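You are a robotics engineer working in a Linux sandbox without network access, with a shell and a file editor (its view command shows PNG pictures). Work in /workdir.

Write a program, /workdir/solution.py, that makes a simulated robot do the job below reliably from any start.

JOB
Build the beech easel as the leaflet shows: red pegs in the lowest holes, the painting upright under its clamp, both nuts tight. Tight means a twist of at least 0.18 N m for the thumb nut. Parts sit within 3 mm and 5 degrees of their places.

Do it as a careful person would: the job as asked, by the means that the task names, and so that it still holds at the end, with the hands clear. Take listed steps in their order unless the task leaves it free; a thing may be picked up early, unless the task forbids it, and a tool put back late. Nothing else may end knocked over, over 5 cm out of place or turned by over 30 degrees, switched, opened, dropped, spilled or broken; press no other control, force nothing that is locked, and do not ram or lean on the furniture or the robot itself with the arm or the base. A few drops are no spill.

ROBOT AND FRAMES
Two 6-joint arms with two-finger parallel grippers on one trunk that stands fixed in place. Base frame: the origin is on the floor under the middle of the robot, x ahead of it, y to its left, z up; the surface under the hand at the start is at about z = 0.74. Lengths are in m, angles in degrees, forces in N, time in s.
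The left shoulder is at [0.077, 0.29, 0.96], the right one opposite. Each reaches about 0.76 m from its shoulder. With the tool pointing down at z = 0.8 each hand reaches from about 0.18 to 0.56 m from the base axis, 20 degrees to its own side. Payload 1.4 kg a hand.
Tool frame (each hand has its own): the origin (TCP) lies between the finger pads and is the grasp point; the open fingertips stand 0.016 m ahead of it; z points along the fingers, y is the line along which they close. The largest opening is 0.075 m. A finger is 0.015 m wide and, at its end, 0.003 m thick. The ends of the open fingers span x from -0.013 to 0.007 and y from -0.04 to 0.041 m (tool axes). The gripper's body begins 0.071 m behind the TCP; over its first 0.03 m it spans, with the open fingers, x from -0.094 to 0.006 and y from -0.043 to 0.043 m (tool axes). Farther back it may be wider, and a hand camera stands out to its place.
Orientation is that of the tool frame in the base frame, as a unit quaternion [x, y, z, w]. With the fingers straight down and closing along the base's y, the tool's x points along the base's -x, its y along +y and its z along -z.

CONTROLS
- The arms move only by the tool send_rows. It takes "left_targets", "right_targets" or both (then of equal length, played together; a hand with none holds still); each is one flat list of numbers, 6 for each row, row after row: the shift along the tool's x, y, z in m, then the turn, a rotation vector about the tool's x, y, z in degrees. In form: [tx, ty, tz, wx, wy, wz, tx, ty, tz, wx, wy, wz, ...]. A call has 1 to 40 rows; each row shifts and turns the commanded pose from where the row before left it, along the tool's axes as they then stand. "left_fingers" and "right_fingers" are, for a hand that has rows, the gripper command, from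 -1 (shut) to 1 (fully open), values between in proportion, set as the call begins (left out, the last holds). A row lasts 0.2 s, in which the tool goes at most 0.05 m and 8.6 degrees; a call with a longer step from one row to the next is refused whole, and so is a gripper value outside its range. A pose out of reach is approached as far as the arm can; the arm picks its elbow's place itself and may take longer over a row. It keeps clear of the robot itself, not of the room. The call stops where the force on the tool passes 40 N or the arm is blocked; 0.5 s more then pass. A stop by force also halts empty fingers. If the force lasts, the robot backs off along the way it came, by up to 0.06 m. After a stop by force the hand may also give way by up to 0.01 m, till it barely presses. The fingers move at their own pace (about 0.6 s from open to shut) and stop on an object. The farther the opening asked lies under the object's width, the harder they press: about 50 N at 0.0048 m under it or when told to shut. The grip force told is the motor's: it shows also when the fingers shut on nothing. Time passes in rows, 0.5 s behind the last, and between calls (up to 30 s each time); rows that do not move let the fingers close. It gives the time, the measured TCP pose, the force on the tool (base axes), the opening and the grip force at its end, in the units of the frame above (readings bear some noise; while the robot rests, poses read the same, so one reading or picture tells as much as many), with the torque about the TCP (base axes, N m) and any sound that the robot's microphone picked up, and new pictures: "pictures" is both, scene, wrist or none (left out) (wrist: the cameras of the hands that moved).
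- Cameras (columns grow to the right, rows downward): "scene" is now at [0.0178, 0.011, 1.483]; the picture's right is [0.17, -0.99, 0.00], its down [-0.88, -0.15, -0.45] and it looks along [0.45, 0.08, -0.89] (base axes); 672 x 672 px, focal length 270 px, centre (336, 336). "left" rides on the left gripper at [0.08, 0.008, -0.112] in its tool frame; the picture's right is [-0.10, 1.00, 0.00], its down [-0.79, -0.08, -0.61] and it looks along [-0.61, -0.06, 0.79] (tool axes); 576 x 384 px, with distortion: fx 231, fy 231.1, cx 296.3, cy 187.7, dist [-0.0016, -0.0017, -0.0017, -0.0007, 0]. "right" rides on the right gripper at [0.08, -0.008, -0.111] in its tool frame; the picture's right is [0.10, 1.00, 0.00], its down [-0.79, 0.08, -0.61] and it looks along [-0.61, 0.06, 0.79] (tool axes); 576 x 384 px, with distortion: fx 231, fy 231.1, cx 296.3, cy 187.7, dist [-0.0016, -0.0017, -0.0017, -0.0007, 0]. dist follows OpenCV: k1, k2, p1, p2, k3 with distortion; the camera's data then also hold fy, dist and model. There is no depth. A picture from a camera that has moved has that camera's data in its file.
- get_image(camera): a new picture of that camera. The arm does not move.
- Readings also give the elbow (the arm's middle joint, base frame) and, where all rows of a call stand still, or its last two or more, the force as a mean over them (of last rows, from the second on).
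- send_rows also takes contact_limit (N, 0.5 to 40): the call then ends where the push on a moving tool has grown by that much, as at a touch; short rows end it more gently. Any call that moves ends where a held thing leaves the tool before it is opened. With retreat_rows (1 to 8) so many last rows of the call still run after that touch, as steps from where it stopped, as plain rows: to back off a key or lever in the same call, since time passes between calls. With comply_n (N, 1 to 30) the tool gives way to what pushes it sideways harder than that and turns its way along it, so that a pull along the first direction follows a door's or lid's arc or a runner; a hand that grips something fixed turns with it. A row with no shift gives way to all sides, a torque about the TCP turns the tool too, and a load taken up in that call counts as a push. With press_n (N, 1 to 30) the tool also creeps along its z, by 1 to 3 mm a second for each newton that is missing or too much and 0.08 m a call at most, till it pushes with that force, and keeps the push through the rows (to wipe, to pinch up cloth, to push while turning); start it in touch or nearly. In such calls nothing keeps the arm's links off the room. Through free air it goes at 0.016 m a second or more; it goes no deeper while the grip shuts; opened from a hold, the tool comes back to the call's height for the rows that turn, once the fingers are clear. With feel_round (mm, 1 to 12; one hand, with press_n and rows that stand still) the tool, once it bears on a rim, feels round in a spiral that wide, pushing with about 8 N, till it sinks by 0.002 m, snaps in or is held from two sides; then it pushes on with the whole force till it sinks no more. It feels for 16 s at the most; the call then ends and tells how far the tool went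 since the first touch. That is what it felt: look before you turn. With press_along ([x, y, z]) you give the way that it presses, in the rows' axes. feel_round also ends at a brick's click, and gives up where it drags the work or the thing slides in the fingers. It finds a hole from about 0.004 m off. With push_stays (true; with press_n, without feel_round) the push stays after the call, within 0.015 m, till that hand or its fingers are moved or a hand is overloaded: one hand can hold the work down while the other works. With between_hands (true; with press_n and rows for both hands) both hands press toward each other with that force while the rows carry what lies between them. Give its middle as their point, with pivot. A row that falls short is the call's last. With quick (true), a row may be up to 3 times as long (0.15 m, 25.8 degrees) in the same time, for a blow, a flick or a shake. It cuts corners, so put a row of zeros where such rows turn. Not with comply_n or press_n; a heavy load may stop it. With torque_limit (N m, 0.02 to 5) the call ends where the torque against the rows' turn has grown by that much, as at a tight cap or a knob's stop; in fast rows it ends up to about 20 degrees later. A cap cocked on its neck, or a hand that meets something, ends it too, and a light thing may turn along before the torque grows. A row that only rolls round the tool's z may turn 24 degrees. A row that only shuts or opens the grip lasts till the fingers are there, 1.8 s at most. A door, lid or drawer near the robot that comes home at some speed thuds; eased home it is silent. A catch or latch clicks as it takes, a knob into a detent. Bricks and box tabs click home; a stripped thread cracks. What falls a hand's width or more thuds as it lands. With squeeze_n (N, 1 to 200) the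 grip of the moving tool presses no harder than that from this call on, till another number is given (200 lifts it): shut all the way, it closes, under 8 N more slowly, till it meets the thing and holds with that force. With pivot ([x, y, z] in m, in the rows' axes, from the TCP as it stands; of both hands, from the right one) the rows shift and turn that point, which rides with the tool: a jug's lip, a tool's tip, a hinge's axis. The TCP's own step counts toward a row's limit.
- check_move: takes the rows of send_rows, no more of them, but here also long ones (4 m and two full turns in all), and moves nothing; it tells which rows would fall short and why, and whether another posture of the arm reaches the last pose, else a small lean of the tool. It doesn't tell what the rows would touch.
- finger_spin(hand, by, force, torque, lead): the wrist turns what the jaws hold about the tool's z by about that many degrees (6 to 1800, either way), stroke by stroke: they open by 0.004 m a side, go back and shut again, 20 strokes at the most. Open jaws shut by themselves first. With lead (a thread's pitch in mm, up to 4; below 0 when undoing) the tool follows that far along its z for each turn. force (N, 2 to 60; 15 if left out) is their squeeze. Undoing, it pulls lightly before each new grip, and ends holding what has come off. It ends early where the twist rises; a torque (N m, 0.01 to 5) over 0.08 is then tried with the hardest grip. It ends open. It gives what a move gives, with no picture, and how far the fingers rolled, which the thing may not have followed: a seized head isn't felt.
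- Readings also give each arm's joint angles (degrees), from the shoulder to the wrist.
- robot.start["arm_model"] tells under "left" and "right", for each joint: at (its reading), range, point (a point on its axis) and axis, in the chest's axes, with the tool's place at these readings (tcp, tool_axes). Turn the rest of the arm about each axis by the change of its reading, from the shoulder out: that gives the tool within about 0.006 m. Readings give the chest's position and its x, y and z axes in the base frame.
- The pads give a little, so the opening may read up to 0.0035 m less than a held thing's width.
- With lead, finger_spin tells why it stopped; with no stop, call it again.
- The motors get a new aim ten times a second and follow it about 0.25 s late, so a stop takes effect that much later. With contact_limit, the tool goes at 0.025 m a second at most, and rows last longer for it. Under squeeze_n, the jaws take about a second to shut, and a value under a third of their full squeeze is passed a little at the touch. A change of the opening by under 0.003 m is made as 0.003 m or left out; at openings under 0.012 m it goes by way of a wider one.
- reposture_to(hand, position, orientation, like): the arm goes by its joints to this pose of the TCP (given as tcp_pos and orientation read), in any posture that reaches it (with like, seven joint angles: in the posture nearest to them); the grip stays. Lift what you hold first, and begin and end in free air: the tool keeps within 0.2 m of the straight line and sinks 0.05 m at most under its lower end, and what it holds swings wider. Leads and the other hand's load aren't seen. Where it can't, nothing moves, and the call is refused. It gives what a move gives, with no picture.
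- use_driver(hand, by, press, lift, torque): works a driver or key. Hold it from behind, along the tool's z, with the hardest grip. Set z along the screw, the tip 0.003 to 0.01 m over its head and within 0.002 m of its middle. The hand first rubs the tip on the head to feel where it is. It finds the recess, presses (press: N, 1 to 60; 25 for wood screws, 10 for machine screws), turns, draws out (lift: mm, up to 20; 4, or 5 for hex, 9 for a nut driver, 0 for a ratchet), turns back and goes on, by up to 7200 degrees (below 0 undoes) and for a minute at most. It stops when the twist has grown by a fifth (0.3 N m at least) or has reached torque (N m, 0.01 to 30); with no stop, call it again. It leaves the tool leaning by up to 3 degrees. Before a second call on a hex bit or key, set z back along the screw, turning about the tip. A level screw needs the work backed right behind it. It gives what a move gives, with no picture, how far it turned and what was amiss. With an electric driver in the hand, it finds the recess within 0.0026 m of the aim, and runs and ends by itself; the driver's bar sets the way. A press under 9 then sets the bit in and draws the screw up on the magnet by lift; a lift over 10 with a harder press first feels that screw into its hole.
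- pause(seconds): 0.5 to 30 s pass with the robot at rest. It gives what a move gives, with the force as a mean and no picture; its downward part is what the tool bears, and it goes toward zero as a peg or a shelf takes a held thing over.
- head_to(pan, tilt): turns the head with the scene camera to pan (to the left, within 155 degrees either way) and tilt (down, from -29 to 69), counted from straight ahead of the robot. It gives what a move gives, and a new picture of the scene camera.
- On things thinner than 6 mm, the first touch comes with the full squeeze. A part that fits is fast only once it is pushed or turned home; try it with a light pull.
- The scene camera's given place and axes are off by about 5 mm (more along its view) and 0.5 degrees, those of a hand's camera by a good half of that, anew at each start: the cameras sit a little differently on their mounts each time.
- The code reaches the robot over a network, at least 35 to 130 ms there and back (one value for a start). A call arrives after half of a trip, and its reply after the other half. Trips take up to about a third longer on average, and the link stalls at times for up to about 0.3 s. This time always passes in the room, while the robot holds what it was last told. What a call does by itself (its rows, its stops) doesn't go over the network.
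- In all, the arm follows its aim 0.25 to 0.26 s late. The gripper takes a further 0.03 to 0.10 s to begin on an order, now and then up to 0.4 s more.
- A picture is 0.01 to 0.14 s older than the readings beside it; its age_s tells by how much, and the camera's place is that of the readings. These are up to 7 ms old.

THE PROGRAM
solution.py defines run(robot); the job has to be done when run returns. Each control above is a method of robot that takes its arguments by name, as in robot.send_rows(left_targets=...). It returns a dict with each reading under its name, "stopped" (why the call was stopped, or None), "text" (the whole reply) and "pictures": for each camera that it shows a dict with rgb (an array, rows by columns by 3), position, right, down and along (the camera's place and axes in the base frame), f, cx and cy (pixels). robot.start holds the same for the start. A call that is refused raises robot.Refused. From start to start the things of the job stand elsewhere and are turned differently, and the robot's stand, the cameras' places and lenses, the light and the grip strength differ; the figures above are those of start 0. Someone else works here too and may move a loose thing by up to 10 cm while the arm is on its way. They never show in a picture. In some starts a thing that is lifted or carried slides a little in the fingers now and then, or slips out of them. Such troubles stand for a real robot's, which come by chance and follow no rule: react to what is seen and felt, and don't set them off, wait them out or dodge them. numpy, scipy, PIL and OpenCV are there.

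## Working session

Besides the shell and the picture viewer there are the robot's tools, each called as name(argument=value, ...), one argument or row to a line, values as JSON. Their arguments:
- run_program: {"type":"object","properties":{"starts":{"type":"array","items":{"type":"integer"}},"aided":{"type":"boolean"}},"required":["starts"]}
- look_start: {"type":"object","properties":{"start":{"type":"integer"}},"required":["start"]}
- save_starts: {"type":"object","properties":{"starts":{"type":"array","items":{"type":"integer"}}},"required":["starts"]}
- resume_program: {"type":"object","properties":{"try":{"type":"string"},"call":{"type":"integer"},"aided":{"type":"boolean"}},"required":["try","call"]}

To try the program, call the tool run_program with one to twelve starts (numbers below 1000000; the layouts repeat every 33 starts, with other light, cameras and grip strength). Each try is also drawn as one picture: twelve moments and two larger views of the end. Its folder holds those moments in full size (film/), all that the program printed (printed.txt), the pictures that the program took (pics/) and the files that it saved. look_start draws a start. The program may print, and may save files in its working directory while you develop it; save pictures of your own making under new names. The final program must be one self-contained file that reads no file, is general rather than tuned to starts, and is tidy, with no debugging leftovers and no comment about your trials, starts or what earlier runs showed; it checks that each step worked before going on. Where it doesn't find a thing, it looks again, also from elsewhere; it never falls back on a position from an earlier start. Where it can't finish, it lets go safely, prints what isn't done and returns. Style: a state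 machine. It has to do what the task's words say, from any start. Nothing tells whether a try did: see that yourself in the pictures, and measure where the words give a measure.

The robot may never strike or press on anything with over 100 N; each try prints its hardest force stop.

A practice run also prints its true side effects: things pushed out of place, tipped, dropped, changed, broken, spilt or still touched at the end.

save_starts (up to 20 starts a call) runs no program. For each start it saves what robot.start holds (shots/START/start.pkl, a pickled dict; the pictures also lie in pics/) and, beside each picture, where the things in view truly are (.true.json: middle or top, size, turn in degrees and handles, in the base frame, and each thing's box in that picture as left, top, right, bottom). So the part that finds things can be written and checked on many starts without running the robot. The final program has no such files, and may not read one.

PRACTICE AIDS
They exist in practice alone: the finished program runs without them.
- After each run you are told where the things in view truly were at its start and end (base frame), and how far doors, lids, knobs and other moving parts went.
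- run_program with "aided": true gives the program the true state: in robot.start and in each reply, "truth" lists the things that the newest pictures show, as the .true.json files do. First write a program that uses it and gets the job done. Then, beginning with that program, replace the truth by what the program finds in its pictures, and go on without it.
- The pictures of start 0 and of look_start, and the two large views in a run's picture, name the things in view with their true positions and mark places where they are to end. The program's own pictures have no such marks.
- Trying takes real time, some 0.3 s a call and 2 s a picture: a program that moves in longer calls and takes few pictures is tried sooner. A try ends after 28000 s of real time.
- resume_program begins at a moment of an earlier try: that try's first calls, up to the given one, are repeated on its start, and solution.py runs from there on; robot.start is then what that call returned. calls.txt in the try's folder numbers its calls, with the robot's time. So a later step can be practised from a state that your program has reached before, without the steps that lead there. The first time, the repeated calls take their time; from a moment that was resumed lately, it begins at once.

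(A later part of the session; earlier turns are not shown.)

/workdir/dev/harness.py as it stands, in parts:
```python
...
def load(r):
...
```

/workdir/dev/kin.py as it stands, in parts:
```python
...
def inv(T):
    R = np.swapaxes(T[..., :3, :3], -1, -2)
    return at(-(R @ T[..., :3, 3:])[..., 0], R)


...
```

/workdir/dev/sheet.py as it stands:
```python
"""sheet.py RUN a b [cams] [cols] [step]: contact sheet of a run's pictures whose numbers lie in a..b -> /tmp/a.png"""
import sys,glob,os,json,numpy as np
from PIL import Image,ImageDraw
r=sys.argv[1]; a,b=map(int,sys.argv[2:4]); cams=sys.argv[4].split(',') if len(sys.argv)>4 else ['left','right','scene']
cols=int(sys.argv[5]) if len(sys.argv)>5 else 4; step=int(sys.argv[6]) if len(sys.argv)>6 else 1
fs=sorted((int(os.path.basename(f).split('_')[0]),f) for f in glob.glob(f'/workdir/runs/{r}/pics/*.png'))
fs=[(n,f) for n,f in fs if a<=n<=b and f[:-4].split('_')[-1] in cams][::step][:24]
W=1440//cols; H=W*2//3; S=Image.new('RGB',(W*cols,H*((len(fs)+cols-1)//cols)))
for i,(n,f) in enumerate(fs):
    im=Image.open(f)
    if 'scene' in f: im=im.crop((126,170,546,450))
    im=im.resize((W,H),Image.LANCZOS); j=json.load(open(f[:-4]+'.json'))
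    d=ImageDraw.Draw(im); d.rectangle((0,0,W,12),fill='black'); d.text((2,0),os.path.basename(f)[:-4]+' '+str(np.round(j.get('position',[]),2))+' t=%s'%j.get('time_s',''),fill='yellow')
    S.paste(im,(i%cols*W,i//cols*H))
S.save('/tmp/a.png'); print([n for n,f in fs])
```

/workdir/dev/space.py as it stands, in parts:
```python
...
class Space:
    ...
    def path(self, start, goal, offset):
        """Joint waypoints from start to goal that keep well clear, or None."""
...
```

View /tmp/b.png

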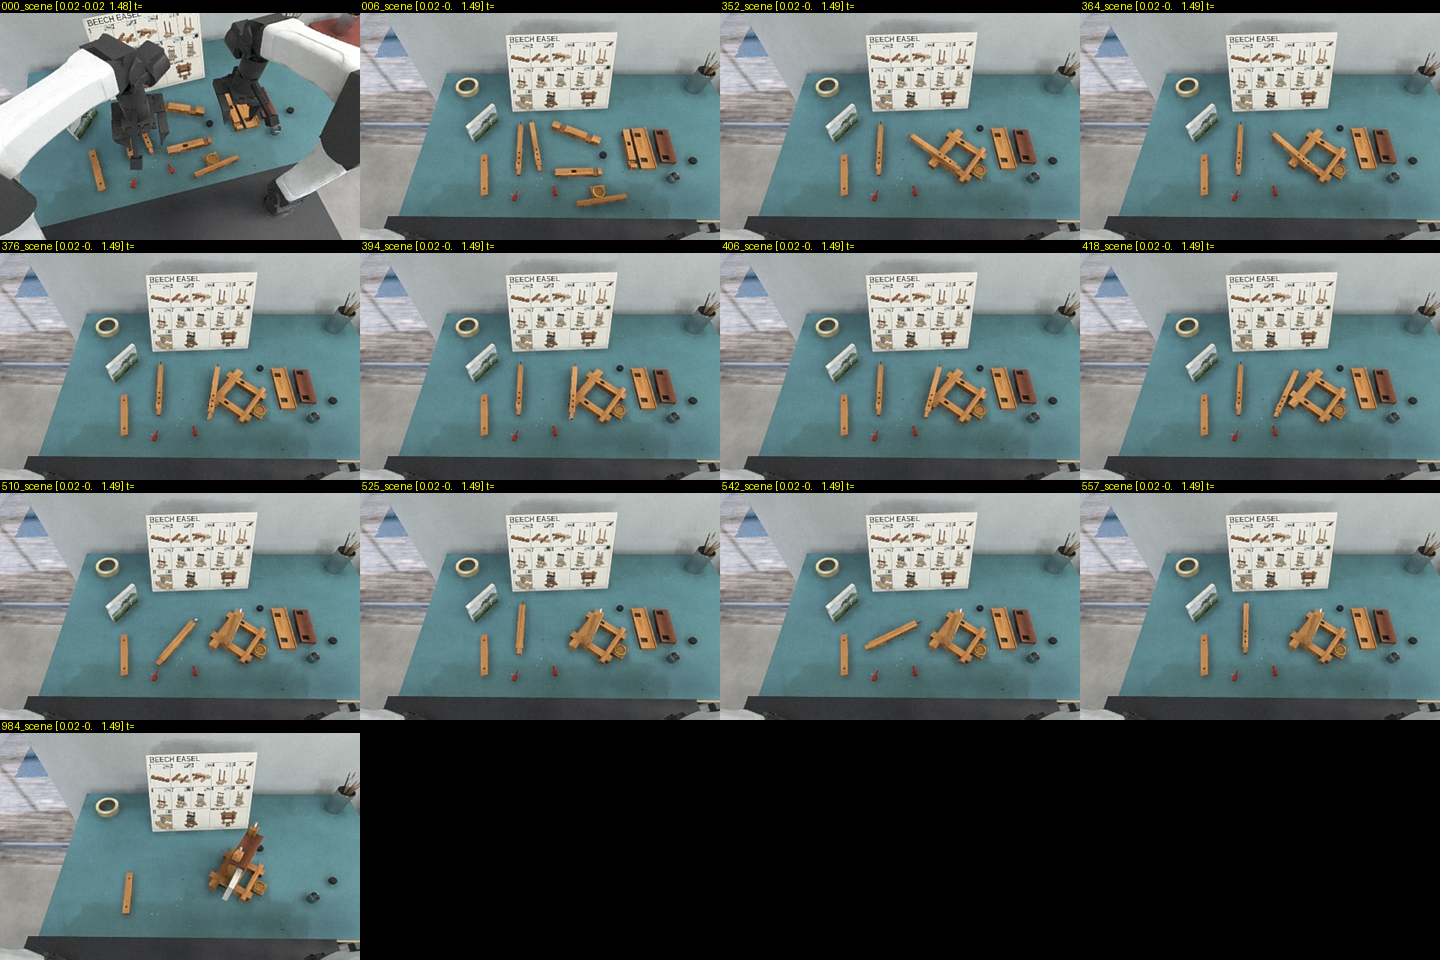

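```bash
cd /workdir; python3 dev/sheet.py 051_start75 285 351 left,right 4 1; cp /tmp/a.png /tmp/b.png; python3 dev/sheet.py 051_start75 850 990 left,right 4 2
```

```text
[287, 288, 293, 294, 298, 299, 303, 307, 308, 309, 313, 314, 317, 319, 320, 332, 333, 334, 335, 338, 339, 349]
[851, 855, 859, 861, 863, 867, 872, 877, 882, 888, 897, 901, 905, 909, 911, 915, 921, 926, 931, 936, 940, 943, 946, 949]
```

View /tmp/b.png

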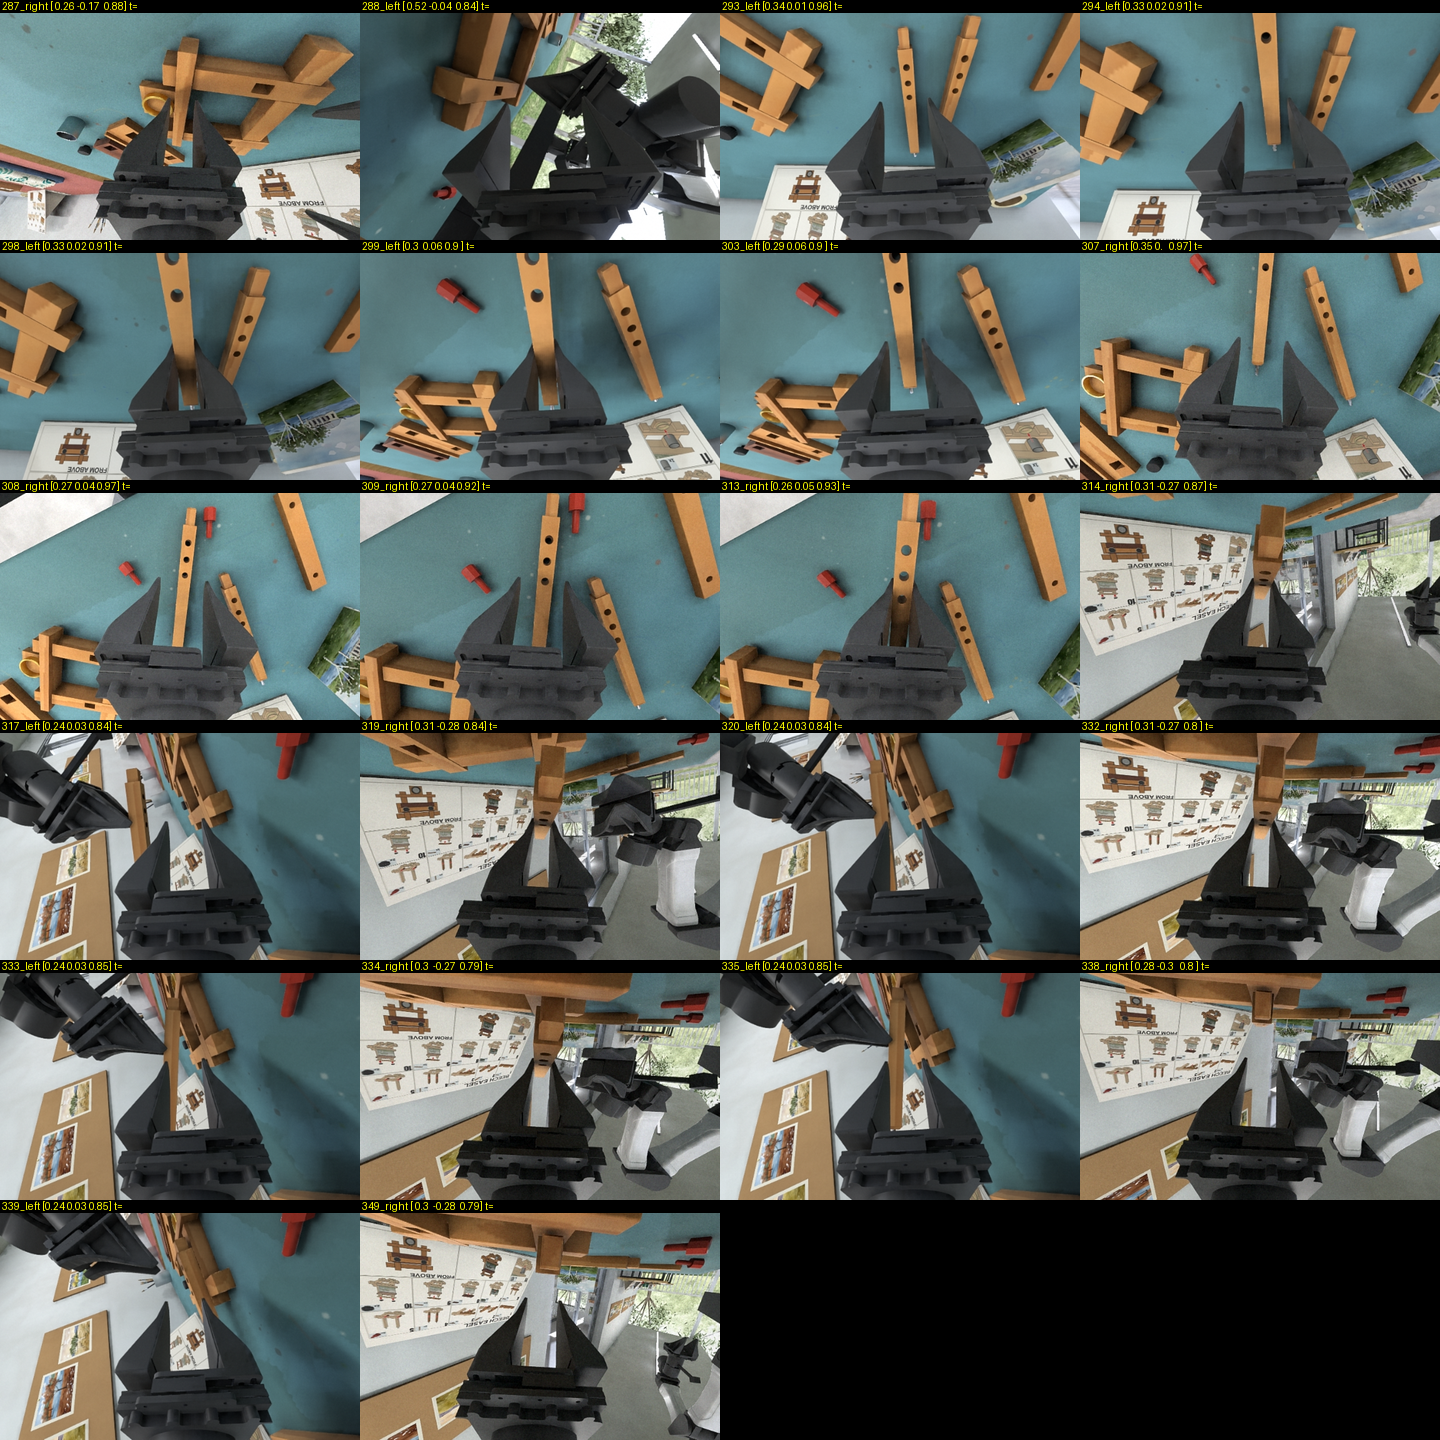

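View /tmp/a.png

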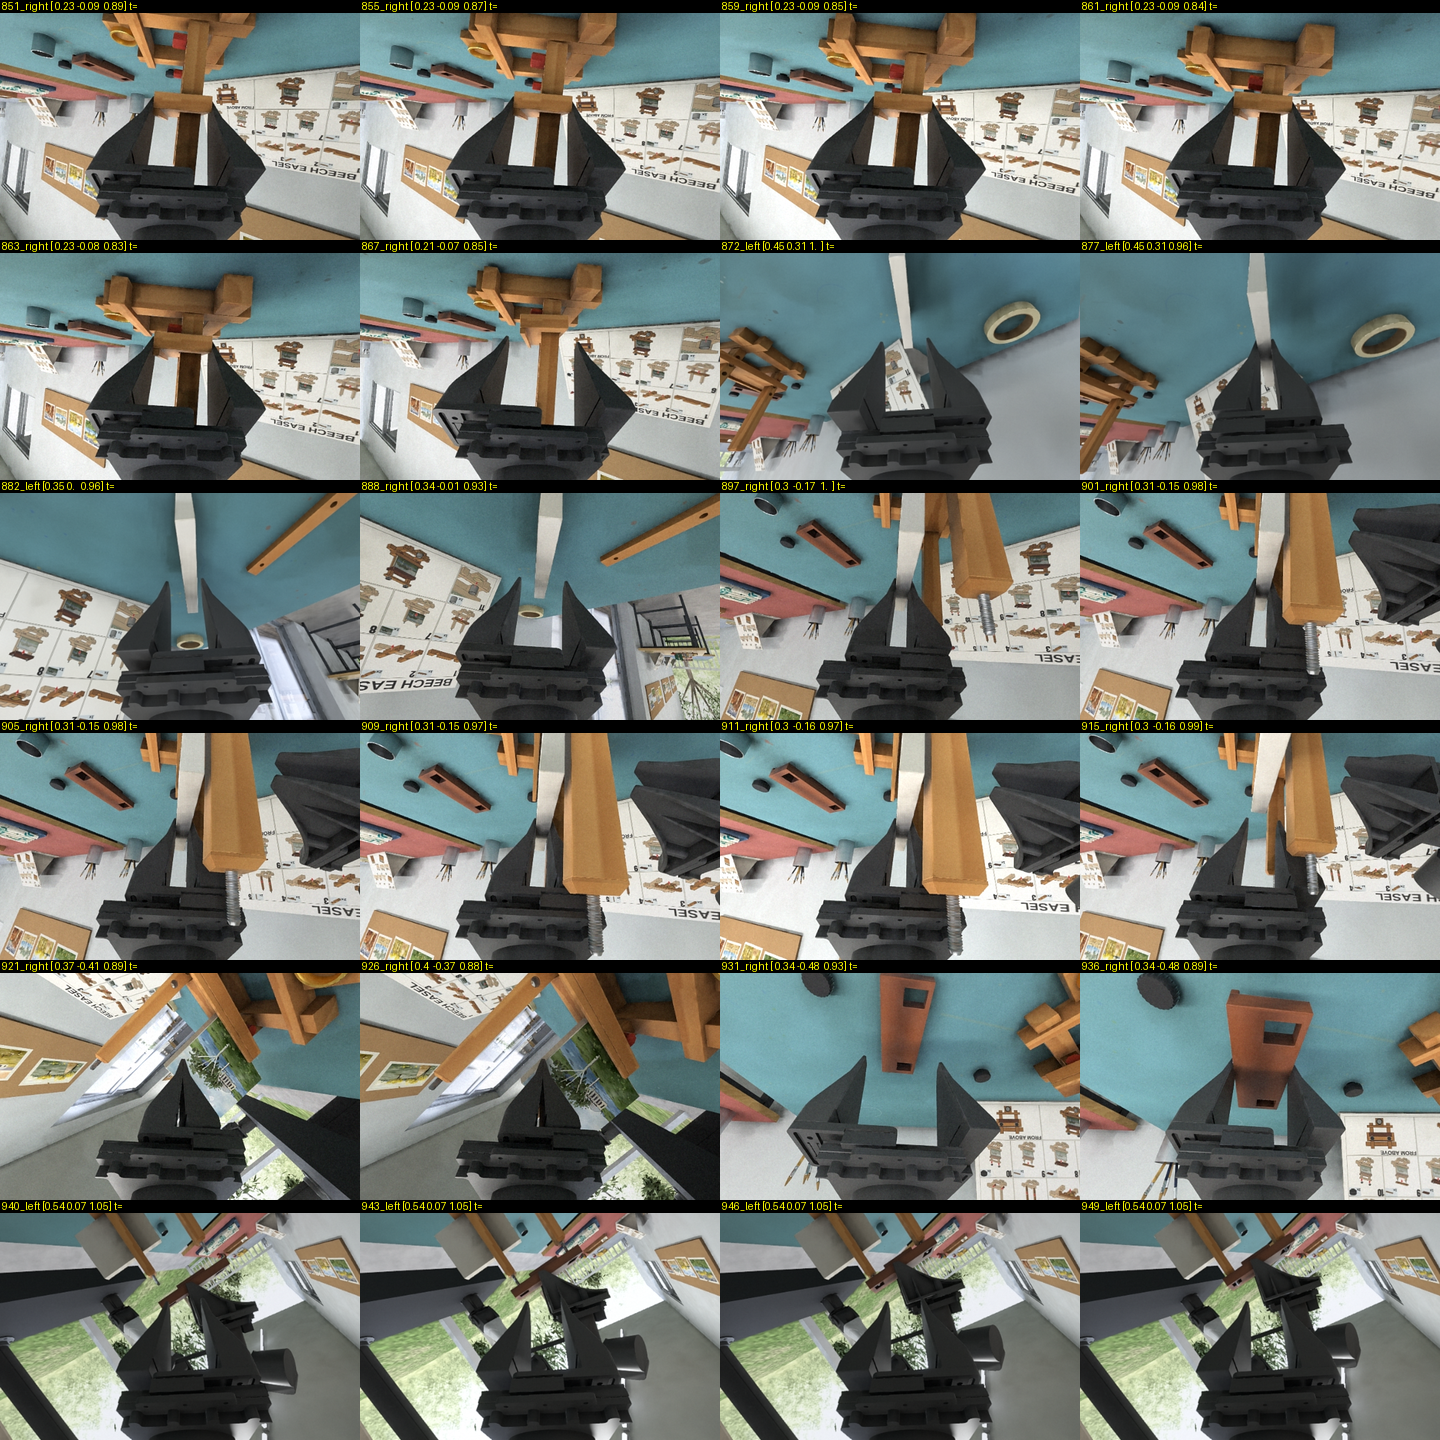

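```bash
cd /workdir; python3 dev/sheet.py 051_start75 868 898 left,right,scene 4 1; cp /tmp/a.png /tmp/b.png; cat dev/parts.py | sed -n 1,171p
```

```text
[868, 872, 873, 877, 878, 882, 887, 888, 895, 897]

# ---------------------------------------------------------------- the easel's parts (mm)
# The easel's frame is its sill's: x to the right, y to the back, z up from the table.

SPAN = 56.0
POSTS_Y = -36.3
PITCH, THREAD = 1.0, 5.6
TIGHT = 0.32
HOVER = 0.007


def pair(half_x, *rest):
    """A box at each of the easel's two sides."""
    return [(x - half_x, x + half_x, *rest) for x in (-SPAN, SPAN)]


def place(x, y, z):
    return shift(x * MM, y * MM, z * MM)


@dataclass(eq=False)
class Kind:
    """A kind of part: its looks, its bulk, where it may be gripped, and where it belongs."""
    name: str
    shape: Shape
    bulk: list
    grips: list
    seats: list
    entry: float
    spins: np.ndarray = None
    rest: np.ndarray = None
    way_in: tuple = (0, 0, -1)
    squeeze: float = 60.0
    give: float = 0.3
    round: bool = False
    spot: tuple = (0, 0, 0)
    view: tuple = (0, 0, 0)
    mouths: tuple = ((0, 0, 0),)
    taker: str = None
    front: tuple = (0, 0, 0)
    squashed: Shape = None
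    play: tuple = (0.4, 0.4, 0.5, 0.5, 0.5)

    def __post_init__(self):
        self.shape.done()
        self.bulk = np.array(self.bulk, float).reshape(-1, 3, 2) * MM
        self.spins = SAME[None] if self.spins is None else self.spins
        self.rest = SAME if self.rest is None else self.rest
        self.entry *= MM
        self.way_in, self.view, self.front = np.array(self.way_in, float), np.array(self.view), np.array(self.front)
        self.play = np.r_[np.array([*self.play[:2], 0.15]) * MM, np.radians(self.play[2:])]
        self.spot, self.mouths = np.array(self.spot) * MM, np.array(self.mouths) * MM
        self.mouth = self.mouths.mean(0)


def painting_shape(half):
    shape = Shape('canvas').block([(-70, 70, -half, half, 0, 100)])
    for band, low, high in (('meadow', 0.2, 26), ('trees', 26, 68), ('sky', 68, 99.8)):
        shape.solid(corners((-69.8, 69.8, -half - 0.05, -half + 0.1, low, high)), band)
    return shape


def make_kinds():
    half_turn, any_turn = rz(np.array([0, 180])), rz(np.arange(0, 360, 15))
    sill = Shape('beech').block([(-100, 100, -14, 14, 0, 28)], pair(12.6, -14, 14, 13.9, 28))
    foot = Shape('beech').block([(-12, 12, -83, 83, 0, 28)], [
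        (-12, 12, -69.85, -52.65, 15.8, 28), (-12, 12, 38.7, 67.9, 0, 14.3), (-6.3, 6.3, 7.55, 26.45, 5, 28)])
    rail = Shape('beech').block([(-85, 85, -8, 8, 0, 28), (-26, 26, -54, -8, 0, 11.8)], pair(12.6, -8, 8, 0, 12.3))
    rail.rod((0, -31, 11.8), (0, -31, 20), 20, 'brass').disc((0, -31, 20), UP, 17.7, 'unknown')
    upright = Shape('beech').block([(-6, 6, -9, 9, -21, 0)])
    upright.hull(rectangle(9, 12, 0) + rectangle(9, 12, 196.2) + rectangle(5, 7.7, 200.3))
    upright.rod((0, 0, 200), (0, 0, 222), 2.8, 'steel', rims=(1,))
    for z, s in itertools.product((22, 44, 66), (-1, 1)):
        upright.disc((0, 12 * s, z), (0, s, 0), 4.1)
    peg = Shape('red').hull([(8.66 * math.cos(t), y, 8.66 * math.sin(t))
                             for t in (np.arange(8) + 0.5) * math.pi / 4 for y in (-16, 0)])
    peg.rod((0, 0, 0), (0, 22, 0), 3.7, rims=(1,))
    ledge_bulk = [(-90, 90, -38, 18, 0, 16), (-90, 90, -38, -32.3, 16, 23)]
    ledge = Shape('beech').block(ledge_bulk, pair(9.8, -12.6, 12.6, 0, 16))
    clamp = Shape('walnut').block([(-74, 74, -38, 18, 6.3, 22), (-74, 74, -38, -32.5, 0, 6.3),
                                   (-30, 30, 0, 18, 0, 6.3)], pair(9.8, -12.6, 12.6, 6.3, 22))
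    head = Shape('beech').block([(-80, 80, -12, 12, 0, 12)])
    for x in (-SPAN, SPAN):
        head.disc((x, 0, 12), UP, 3.55).disc((x, 0, 0), -UP, 3.55)
    nut = Shape('black').rod((0, 0, 6.4), (0, 0, 19), 13.7).rod((0, 0, 0), (0, 0, 6.4), 7.1, rims=(0,))
    cup = Shape('steel').rod((0, 0, 0), (0, 0, 33.9), 16, 'mirror', rims=()).disc((0, 0, 33.9), UP, 15.6, 'steel')

    posts = [(-SPAN, 0, 0), (SPAN, 0, 0)]

    def both(y, z):
        return [place(x, y, z) for x in (-SPAN, SPAN)]

    return [
        Kind('sill', sill, [(-100, 100, -14, 14, 0, 28)],
             [(-43, 43, -14, 14, 0, 28), (69, 100, -14, 14, 0, 28), (-100, -69, -14, 14, 0, 28)], [SAME], 0, half_turn),
        Kind('foot', foot, [(-12, 12, -83, 83, 0, 28)],
             [(-12, 12, -83, 38, 0, 28), (-12, 12, 68, 83, 0, 28)], both(-53.3, 0), 28, spot=(0, 18, 0), view=(0, 1, 0),
             mouths=[(0, 53.3, 0)], play=(0.3, 0.3, 0.1, 0.2, 1.3)),
        Kind('dipper rail', rail, [(-85, 85, -8, 8, 0, 28), (-26, 26, -54, -8, 0, 12), (-11, 11, -51, -11, 12, 20),
                                   (-19, 19, -44, -18, 12, 20)],
             [(x - 8, x + 8, -8, 8, 12, 28) for x in (-30, -25, 25, 30)] + [(x - 8, x + 8, -8, 8, 0, 28) for x in (-79, 79)],
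             [place(0, -114.55, 3.5)], 24.5, mouths=posts, taker='foot', play=(1.5, 0.5, 1.0, 0.1, 0.4)),
        Kind('upright', upright, [(-6, 6, -9, 9, -21, 0), (-9, 9, -12, 12, 0, 200), (-3, 3, -3, 3, 200, 222)],
             [(-9, 9, -12, 12, 4, 196)], both(POSTS_Y, 28), 21, half_turn, rx(-90),
             spot=(0, 0, 55), view=(0, 0, -1), mouths=[(0, 0, -21)], taker='foot', play=(0.6, 0.5, 0.3, 0.3, 1.2)),
        Kind('peg', peg, [(-8, 8, -16, 0, -8, 8), (-4, 4, 0, 22, -4, 4)],
             [(-8, 8, -16, -4, -8, 8), (-8, 8, -19, -7, -8, 8)],
             both(POSTS_Y - 12, 50), 22, ry(np.arange(0, 360, 45)), way_in=(0, 1, 0), spot=(0, -8, 0),
             view=(0, 1, 0), mouths=[(0, 22, 0)], taker='upright', front=(0, -16, -3), play=(0.6, 0.8, 1.5, 3, 1.5)),
        Kind('ledge', ledge, ledge_bulk, [(-90, 90, -38, 18, 0, 16)], [place(0, POSTS_Y, 57.8)], 192.2, mouths=posts, taker='upright', play=(0.7, 0.5, 1.5, 0.3, 0.4)),
        Kind('painting', painting_shape(8), [(-70, 70, -8, 8, 0, 100)], [(-70, 70, -8, 8, 83, 100)],
             [place(0, POSTS_Y - 21.8, 73.8)], 7, squeeze=20, give=1.2, mouths=posts, taker='ledge',
             front=(0, -6.5, 70), play=(1.5, 1.2, 1.0, 0.3, 0.8), squashed=painting_shape(6.25).done()),
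        Kind('clamp', clamp, [(-74, 74, -38, 18, 0, 22)], [(-74, 74, -38, 18, 4, 22)],
             [place(0, POSTS_Y, 167.5)], 76.2, mouths=posts, taker='upright', play=(0.8, 0.8, 1.5, 0.5, 0.4)),
        Kind('head rail', head, [(-80, 80, -12, 12, 0, 12)], [(-80, 80, -12, 12, 0, 12)],
             [place(0, POSTS_Y, 228.2)], 21.8, half_turn, mouths=posts, taker='upright', play=(1.0, 1.0, 0.3, 0.2, 0.7)),
        Kind('nut', nut, [(-14, 14, -14, 14, 0, 19)], [(-14, 14, -7, 7, 3, 19)], both(POSTS_Y, 240.2), 9.8, any_turn,
             round=True, taker='upright', play=(0.8, 0.8, 0.5, 0.5, 0)),
        Kind('cup', cup, [(-16, 16, -16, 16, 0, 34)], [(-16, 16, -7, 7, 12, 34)], [place(0, -145.55, 15.3)], 8.2,
             any_turn, squeeze=12, round=True, taker='dipper rail', play=(1.5, 1.2, 0.5, 0.5, 0))]


ORDER = make_kinds()
KINDS = {kind.name: kind for kind in ORDER}


def resting(kind, up):
    """The pose of a part that lies on the table with its middle over the origin and the given direction up."""
    up = unit(np.array(up, float))
    x = np.eye(3)[np.abs(up).argmin()]
    T = at(np.zeros(3), np.array([x, np.cross(up, x), up]))
    return shift(*-apply(T, kind.shape.middle)[:2], TABLE_Z - apply(T, np.vstack(kind.shape.corners))[:, 2].min()) @ T


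def upward_axis(T):
    k = int(np.abs(T[2, :3]).argmax())
    return tuple(np.eye(3)[k] * np.sign(T[2, k]) + 0.0)


# ---------------------------------------------------------------- the gripper (mm, in the tool's frame)

FINGER_Z = np.array([16, 8, 0, -10, -20, -38, -52, -66.0])
FINGER_BACK = np.array([-5, -11, -18, -28, -38, -60, -90, -92.0])
FINGER_OUTSIDE = np.array([2.2, 3.2, 4.5, 7.0, 10.2, 17.2, 21.5, 25.0])
FINGER_FRONT = 7.0
FULL_OPENING = 0.075


def finger_shape():
    """The finger on the side of +y, from its pad."""
    shape = Shape('black')
    rings = [[(x, y, z) for x in (FINGER_FRONT, back) for y in (0, outside)]
             for z, back, outside in zip(FINGER_Z, FINGER_BACK, FINGER_OUTSIDE)]
    for a, b in zip(rings, rings[1:]):
        shape.solid(a + b)
    return shape.edge([ring[1] for ring in rings[-2::-1]] + [ring[0] for ring in rings[:3]]).done()


def palm_shape():
    shape = Shape('black')
    shape.solid(corners((-94, 7, -45, 45, -84, -61)))
    shape.solid(corners((-73, -15, -29, 29, -190, -84)))
    return shape.done()


FINGER, PALM = finger_shape(), palm_shape()
MIRROR = np.diag([1.0, -1.0, 1.0, 1.0])
TABLE = Shape('table').block([(100, 1100, -700, 700, -30, -0.1)]).done()

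PLATE = Shape('black').block([(-80, 165, -410, 410, 820, 890)]).done()
```

View /tmp/b.png

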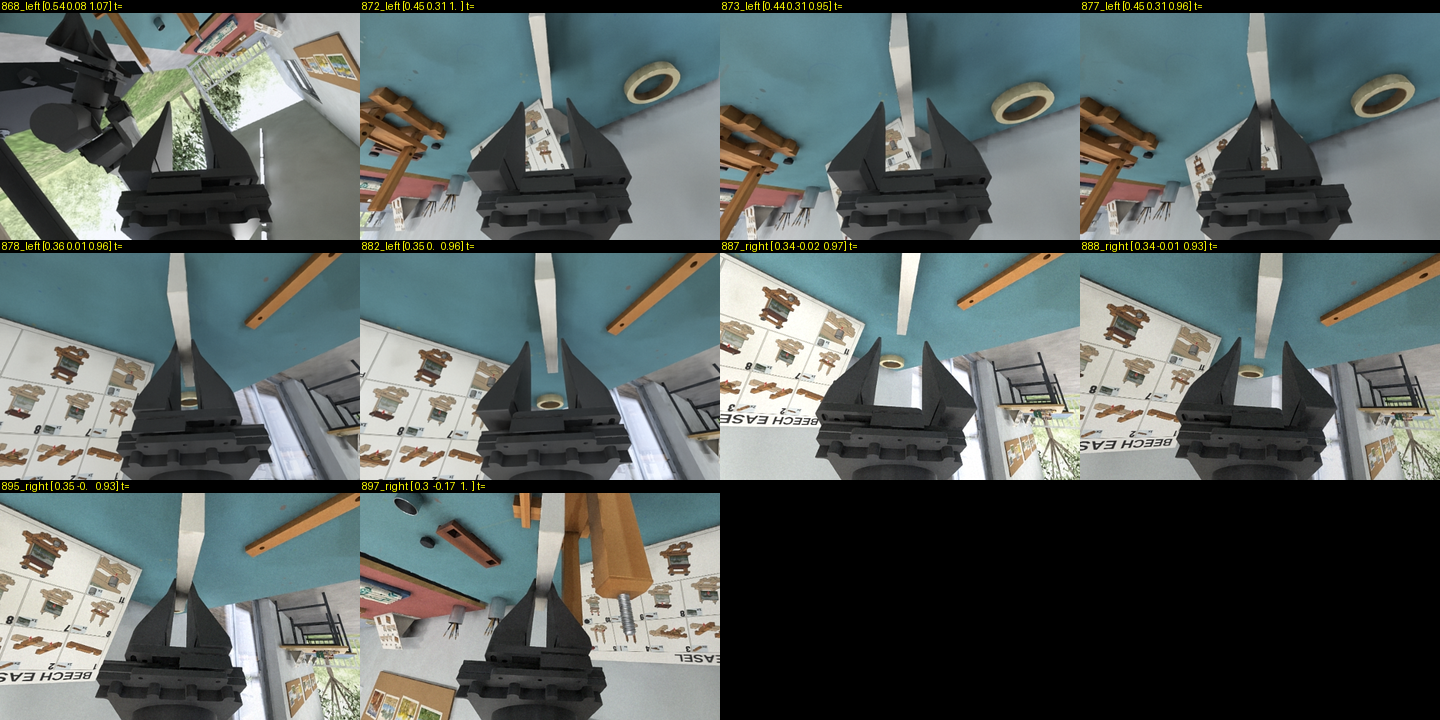

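```bash
cd /workdir; cat > /tmp/tcp.py <<'E'
import sys,glob,json,os,numpy as np
def tcps(r,a,b,cams=('left','right')):
    out=[]
    for f in sorted(glob.glob(f'/workdir/runs/{r}/pics/*.json'),key=lambda f:int(os.path.basename(f).split('_')[0])):
        n=int(os.path.basename(f).split('_')[0]); cam=f[:-5].split('_')[-1]
        if a<=n<=b and cam in cams:
            j=json.load(open(f)); s=1 if cam=='left' else -1
            M=np.array([[-0.10*s,1,0],[-0.79,-0.08*s,-0.61],[-0.61,-0.06*s,0.79]]).T
            C=np.array([j['right'],j['down'],j['along']]).T
            R=C@np.linalg.inv(M); p=np.array(j['position'])-R@[0.08,0.008*s,-0.112]
            out.append((n,cam,p,R))
    return out
if __name__=='__main__':
    np.set_printoptions(precision=3,suppress=True)
    for n,cam,p,R in tcps(sys.argv[1],int(sys.argv[2]),int(sys.argv[3])): print(n,cam,p,'z',R[:,2].round(2),'y',R[:,1].round(2))
E
python3 /tmp/tcp.py 051_start75 872 990 | grep -v "left \[ *0.5" | head -70; sed -n 1,146p dev/grasps.py
```

```text
878 left [0.433 0.074 0.871] z [ 0.14  0.18 -0.98] y [-0.69  0.71  0.04]
882 left [0.428 0.068 0.866] z [ 0.14  0.17 -0.98] y [-0.7   0.71  0.02]
887 right [0.423 0.071 0.918] z [ 0.4   0.32 -0.86] y [-0.67  0.73 -0.04]
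888 right [0.428 0.076 0.872] z [ 0.4   0.32 -0.86] y [-0.67  0.73 -0.04]
895 right [0.439 0.086 0.881] z [ 0.42  0.32 -0.85] y [-0.67  0.73 -0.05]
897 right [ 0.407 -0.231  0.948] z [ 0.44 -0.3  -0.85] y [ 0.53  0.84 -0.03]
899 left [ 0.452 -0.109  0.871] z [-0.33 -0.91 -0.28] y [ 0.15  0.24 -0.95]
901 right [ 0.422 -0.215  0.931] z [ 0.44 -0.32 -0.84] y [ 0.53  0.84 -0.04]
902 left [ 0.452 -0.109  0.871] z [-0.33 -0.91 -0.28] y [ 0.16  0.24 -0.95]
905 right [ 0.422 -0.216  0.928] z [ 0.43 -0.32 -0.84] y [ 0.53  0.84 -0.05]
906 left [ 0.452 -0.109  0.871] z [-0.33 -0.91 -0.28] y [ 0.16  0.24 -0.95]
909 right [ 0.422 -0.215  0.917] z [ 0.45 -0.31 -0.84] y [ 0.52  0.85 -0.04]
910 left [ 0.452 -0.109  0.871] z [-0.33 -0.91 -0.28] y [ 0.16  0.24 -0.95]
911 right [ 0.42  -0.216  0.916] z [ 0.47 -0.27 -0.84] y [ 0.48  0.87 -0.01]
912 left [ 0.453 -0.109  0.872] z [-0.33 -0.91 -0.28] y [ 0.16  0.24 -0.95]
915 right [ 0.411 -0.212  0.939] z [ 0.47 -0.28 -0.84] y [ 0.48  0.87 -0.01]
916 left [ 0.452 -0.109  0.872] z [-0.33 -0.91 -0.28] y [ 0.16  0.24 -0.95]
921 right [ 0.386 -0.269  0.892] z [ 0.52  0.77 -0.38] y [-0.71  0.15 -0.68]
923 right [ 0.403 -0.247  0.88 ] z [ 0.52  0.77 -0.38] y [-0.71  0.15 -0.68]
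926 right [ 0.411 -0.229  0.884] z [ 0.51  0.78 -0.36] y [-0.71  0.15 -0.69]
929 right [ 0.396 -0.252  0.881] z [ 0.51  0.78 -0.37] y [-0.71  0.15 -0.68]
931 right [ 0.442 -0.479  0.837] z [ 0.24 -0.04 -0.97] y [ 0.02  0.99 -0.04]
932 right [ 0.443 -0.481  0.79 ] z [ 0.24 -0.06 -0.97] y [ 0.03  0.99 -0.05]
936 right [ 0.449 -0.48   0.799] z [ 0.25 -0.05 -0.97] y [ 0.03  0.99 -0.05]
938 right [ 0.413 -0.198  1.036] z [ 0.22 -0.19 -0.96] y [ 0.51  0.85 -0.06]
940 left [ 0.469 -0.043  1.056] z [-0.2  -0.87 -0.45] y [ 0.81 -0.4   0.41]
942 right [ 0.414 -0.198  1.012] z [ 0.23 -0.18 -0.96] y [ 0.52  0.85 -0.03]
943 left [ 0.469 -0.043  1.057] z [-0.2  -0.87 -0.45] y [ 0.81 -0.4   0.41]
945 right [ 0.414 -0.199  0.994] z [ 0.22 -0.18 -0.96] y [ 0.52  0.85 -0.04]
946 left [ 0.47  -0.042  1.057] z [-0.2  -0.87 -0.45] y [ 0.81 -0.4   0.41]
948 right [ 0.414 -0.198  0.988] z [ 0.24 -0.17 -0.96] y [ 0.52  0.85 -0.03]
949 left [ 0.47  -0.043  1.057] z [-0.2  -0.87 -0.45] y [ 0.81 -0.4   0.42]
951 right [ 0.413 -0.198  0.977] z [ 0.23 -0.18 -0.96] y [ 0.52  0.85 -0.03]
952 left [ 0.47  -0.043  1.058] z [-0.2  -0.87 -0.45] y [ 0.81 -0.4   0.42]
953 right [ 0.414 -0.197  0.965] z [ 0.24 -0.17 -0.96] y [ 0.51  0.85 -0.03]
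954 left [ 0.47  -0.043  1.058] z [-0.2  -0.87 -0.45] y [ 0.81 -0.4   0.42]
955 right [ 0.415 -0.198  0.953] z [ 0.24 -0.17 -0.96] y [ 0.51  0.85 -0.02]
956 left [ 0.47  -0.043  1.058] z [-0.2  -0.87 -0.45] y [ 0.81 -0.4   0.42]
957 right [ 0.412 -0.2    0.934] z [ 0.24 -0.18 -0.96] y [ 0.51  0.85 -0.03]
958 left [ 0.47  -0.043  1.058] z [-0.2  -0.87 -0.45] y [ 0.81 -0.4   0.42]
961 right [ 0.407 -0.198  0.958] z [ 0.24 -0.18 -0.96] y [ 0.51  0.85 -0.03]
962 left [ 0.47  -0.043  1.059] z [-0.2  -0.87 -0.45] y [ 0.81 -0.4   0.42]
967 right [ 0.384 -0.269  0.887] z [ 0.51  0.78 -0.37] y [-0.46  0.61  0.64]
969 right [ 0.4   -0.244  0.877] z [ 0.52  0.77 -0.38] y [-0.47  0.62  0.62]
973 right [ 0.408 -0.228  0.88 ] z [ 0.51  0.78 -0.37] y [-0.47  0.61  0.63]
975 right [ 0.392 -0.251  0.878] z [ 0.52  0.77 -0.37] y [-0.47  0.62  0.62]
978 right [0.31  0.208 0.773] z [ 0.78  0.09 -0.62] y [-0.16  0.98 -0.07]
986 right [0.319 0.198 0.77 ] z [ 0.79  0.02 -0.62] y [-0.08  0.99 -0.07]
987 right [0.319 0.198 0.77 ] z [ 0.79  0.02 -0.62] y [-0.08  0.99 -0.07]

# ---------------------------------------------------------------- grasps

@dataclass
class Grasps:
    """Tool poses in a part's frame, with the width gripped, the fingers' overlap and a cost."""
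    poses: np.ndarray
    width: np.ndarray
    overlap: np.ndarray
    cost: np.ndarray

    def __getitem__(self, which):
        return Grasps(self.poses[which], self.width[which], self.overlap[which], self.cost[which])


@functools.cache
def grasps_of(name, up):
    """The ways to take a part from above when its axis `up` (a tuple) points up."""
    kind, up = KINDS[name], np.array(up, float)
    upward = int(np.abs(up).argmax())
    pitch = np.r_[-55:56:5.0]
    rows = []
    for box, across, flip in itertools.product(np.array(kind.grips, float).reshape(-1, 3, 2) * MM, range(3), (1, -1)):
        width, along = np.ptp(box[across]), 3 - upward - across
        if across == upward or width > 0.06 or kind.round and (across or flip < 0 and upward == 2):
            continue
        bottom, top = np.sort(box[upward] * up[upward])
        tip = max(bottom + 0.003, top - 0.023)
        y = np.eye(3)[across] * flip
        level = at(np.zeros(3), np.c_[np.cross(y, -up), y, -up])
        inset = max(np.ptp(box[along]) / 2 - 0.008, 0)
        for offset in np.linspace(-inset, inset, 2 * int(inset / 0.009 + 0.5) + 1):
            point = box.mean(1) + np.eye(3)[along] * offset
            point[upward] = 0
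            height = tip + 0.007 * np.cos(np.radians(pitch)) + 0.006 * np.abs(np.sin(np.radians(pitch)))
            poses = at(point + up * height[:, None]) @ level @ ry(pitch) @ shift(z=-0.009)
            cost = (np.square((point[along] - kind.spot[along]) / 0.045) + np.square(pitch / 35)
                    + 1.5 * (level[:3, 0] @ kind.view < -0.5) + 1.5 * (top - tip < 0.0091 < kind.shape.hi[2] - 0.006))
            overlap = ((kind.bulk * up[:, None]).max() - tip) / np.cos(np.radians(pitch))
            rows.append((poses, np.full(len(pitch), width), overlap, cost))
    if not rows:
        raise Trouble(f'the {name} cannot be taken as it lies')
    grasps = Grasps(*[np.concatenate(column) for column in zip(*rows)])
    lying = resting(kind, tuple(up))
    room, _ = hand_room('left', lying @ grasps.poses, grasps.width, Obstacles().add_part(kind, lying))
    return grasps[np.isfinite(room_cost(room))]


def hand_room(hand, poses, width, obstacles, table_z=TABLE_Z, slack=(0.014, 0.009)):
    """The room that the opened hand has at some poses, and by how much it is best opened there."""
    room = np.zeros((len(slack), len(poses)))
    for w, (k, extra) in itertools.product(np.unique(width), enumerate(slack)):
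        balls = hand_balls(hand, min(w + extra, FULL_OPENING))
        for some in np.array_split(np.nonzero(width == w)[0], len(poses) // 200 + 1):
            if len(some):
                placed = carried(poses[some], balls)
                room[k, some] = np.minimum(obstacles.clearance(placed), over_table(placed, table_z) * 2)
    return room.max(0), np.array(slack)[room.argmax(0)]


def room_cost(room):
    return np.where(room > 0.0028, np.square(np.maximum(0.007 - room, 0) / 0.003), np.inf)


def reach_cost(hand, poses, offset):
    """Poses (..., n, 4, 4) that an arm is to pass through: what it costs that they are near its limits."""
    q = ik(hand, poses)
    margin = joint_margin(q - offset).min(-1)
    smooth = np.nan_to_num(np.abs(np.diff(q, axis=-2)).max((-1, -2), initial=0), nan=99) < 50
    stretch = np.square(np.maximum(62 - q[..., 2].min(-1), 0) / 18)
    return np.where((margin > 3) & smooth, np.square(np.maximum(12 - margin, 0) / 7) + stretch, np.inf)


def span_cost(hand, poses):
    """The cost of fitting a part far from the shoulder, where the arm moves more coarsely."""
    return np.square(np.maximum(norm(poses[..., :2, 3] - SHOULDER[hand][:2]) - 0.3, 0) / 0.12)


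def body_cost(hand, poses):
    """The cost of working close to the robot's own body."""
    return np.square(np.maximum(0.035 - ROBOT.clearance(carried(poses, HULL_BALLS[hand])), 0) / 0.01)


def seats_before(kind, seat):
    """The parts that may be on the easel when this one goes on, with their seats."""
    return [(other, T) for other in ORDER[:ORDER.index(kind) + 1] for k, T in enumerate(other.seats)
            if other is not kind or k != seat]


@dataclass
class Fittings:
    """Ways to put a part in its seat: grasp, spin, the tool's poses on the way (easel's frame), cost, opening."""
    grasp: np.ndarray
    spin: np.ndarray
    poses: np.ndarray
    cost: np.ndarray
    slack: np.ndarray


@functools.cache
def fittings_of(name, up, seat, hand):
    kind, grasps = KINDS[name], grasps_of(name, up)
    spin, grasp = [a.ravel() for a in np.indices((len(kind.spins), len(grasps.cost)))]
    seated = kind.seats[seat] @ kind.spins[spin] @ grasps.poses[grasp]
    obstacles, with_part = Obstacles(), Obstacles().add_part(kind, kind.seats[seat])
    for other, T in seats_before(kind, seat):
        obstacles.add_part(other, T)
    with_part.boxes += obstacles.boxes
    room, slack = hand_room(hand, seated, grasps.width[grasp], with_part, 0.0)
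    keep = np.isfinite(room_cost(room)) & ((seated[:, 2, 2] < -0.75) | (name != 'nut'))
    spin, grasp, seated, room, slack = spin[keep], grasp[keep], seated[keep], room[keep], slack[keep]
    way = [at(-kind.way_in * back) @ seated for back in steps(0, kind.entry + HOVER, 0.015)]
    out = seated @ shift(z=-grasps.overlap[grasp] - 0.006)
    tilted = [tilts_of(name, seat)[0][0] @ seated] if name == 'peg' else []
    for poses in way[1:] + [out] + tilted:
        room = np.minimum(room, hand_room(hand, poses, grasps.width[grasp], obstacles, 0.0, (0.012,))[0] + 0.001)
    cost = room_cost(room) + grasps.cost[grasp] * (3 if name == 'nut' else 1)
    keep = np.isfinite(cost)
    last = [about(kind.seats[seat][:3, 3], rz(-turn)) @ seated for turn in (30, 60, 90)] if name == 'nut' else [out]
    poses = np.stack([way[-1], way[len(way) // 2], seated] + last, 1)
    return Fittings(grasp[keep], spin[keep], poses[keep], cost[keep], slack[keep])


def fingertips(way, azimuths, pitches, rolls):
    """Turns of the shut hand about the origin, placed so that its fingertips touch there when it moves along a way."""
    azimuth, pitch, roll = [a.ravel() for a in np.meshgrid(azimuths, pitches, rolls)]
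    tools = rz(90 + azimuth) @ ry(pitch - 90) @ DOWN @ rz(roll)
    tips = apply(tools, corners((FINGER_BACK[0], FINGER_FRONT, -FINGER_OUTSIDE[0], FINGER_OUTSIDE[0], FINGER_Z[0], FINGER_Z[0])))
    ahead = (tips @ way)[..., None]
    touch = (tips * np.exp(ahead)).sum(1) / np.exp(ahead).sum(1)
    return at(-(touch + (ahead.max(1) - (touch @ way)[:, None]) * way) * MM) @ tools, azimuth


@functools.cache
def pokes_of(name, seat, hand):
    """Ways (easel's frame) that bring the shut fingertips from the front to a seated part, and their costs."""
    poked, obstacles = KINDS[name], Obstacles()
    for kind in ORDER:
        for T in np.delete(kind.seats, [seat] * (kind is poked), 0):
            obstacles.add_part(kind, T)
    tools, azimuth = fingertips(np.array([0, 1.0, 0]), np.r_[-50:51:10.0], np.r_[10:41:5.0], np.r_[0:360:15.0])
    home = at(apply(poked.seats[seat], poked.front * MM)) @ tools
    room = np.minimum(*[hand_room(hand, shift(y=y) @ home, np.zeros(len(home)), obstacles, 0.0, (0.0,))[0] for y in (-0.015, 0)])
    steep = np.degrees(np.arcsin(unit(apply(tools, (0.08, 0, -0.112)))[:, 2]))
    cost = np.square(np.maximum(0.005 - room, 0) / 0.002) + np.square(np.maximum(steep - 40, 0) / 10) + np.square(azimuth / 60)
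    return np.stack([shift(y=-0.025) @ home, home], 1)[room > 0.0015], cost[room > 0.0015]
```

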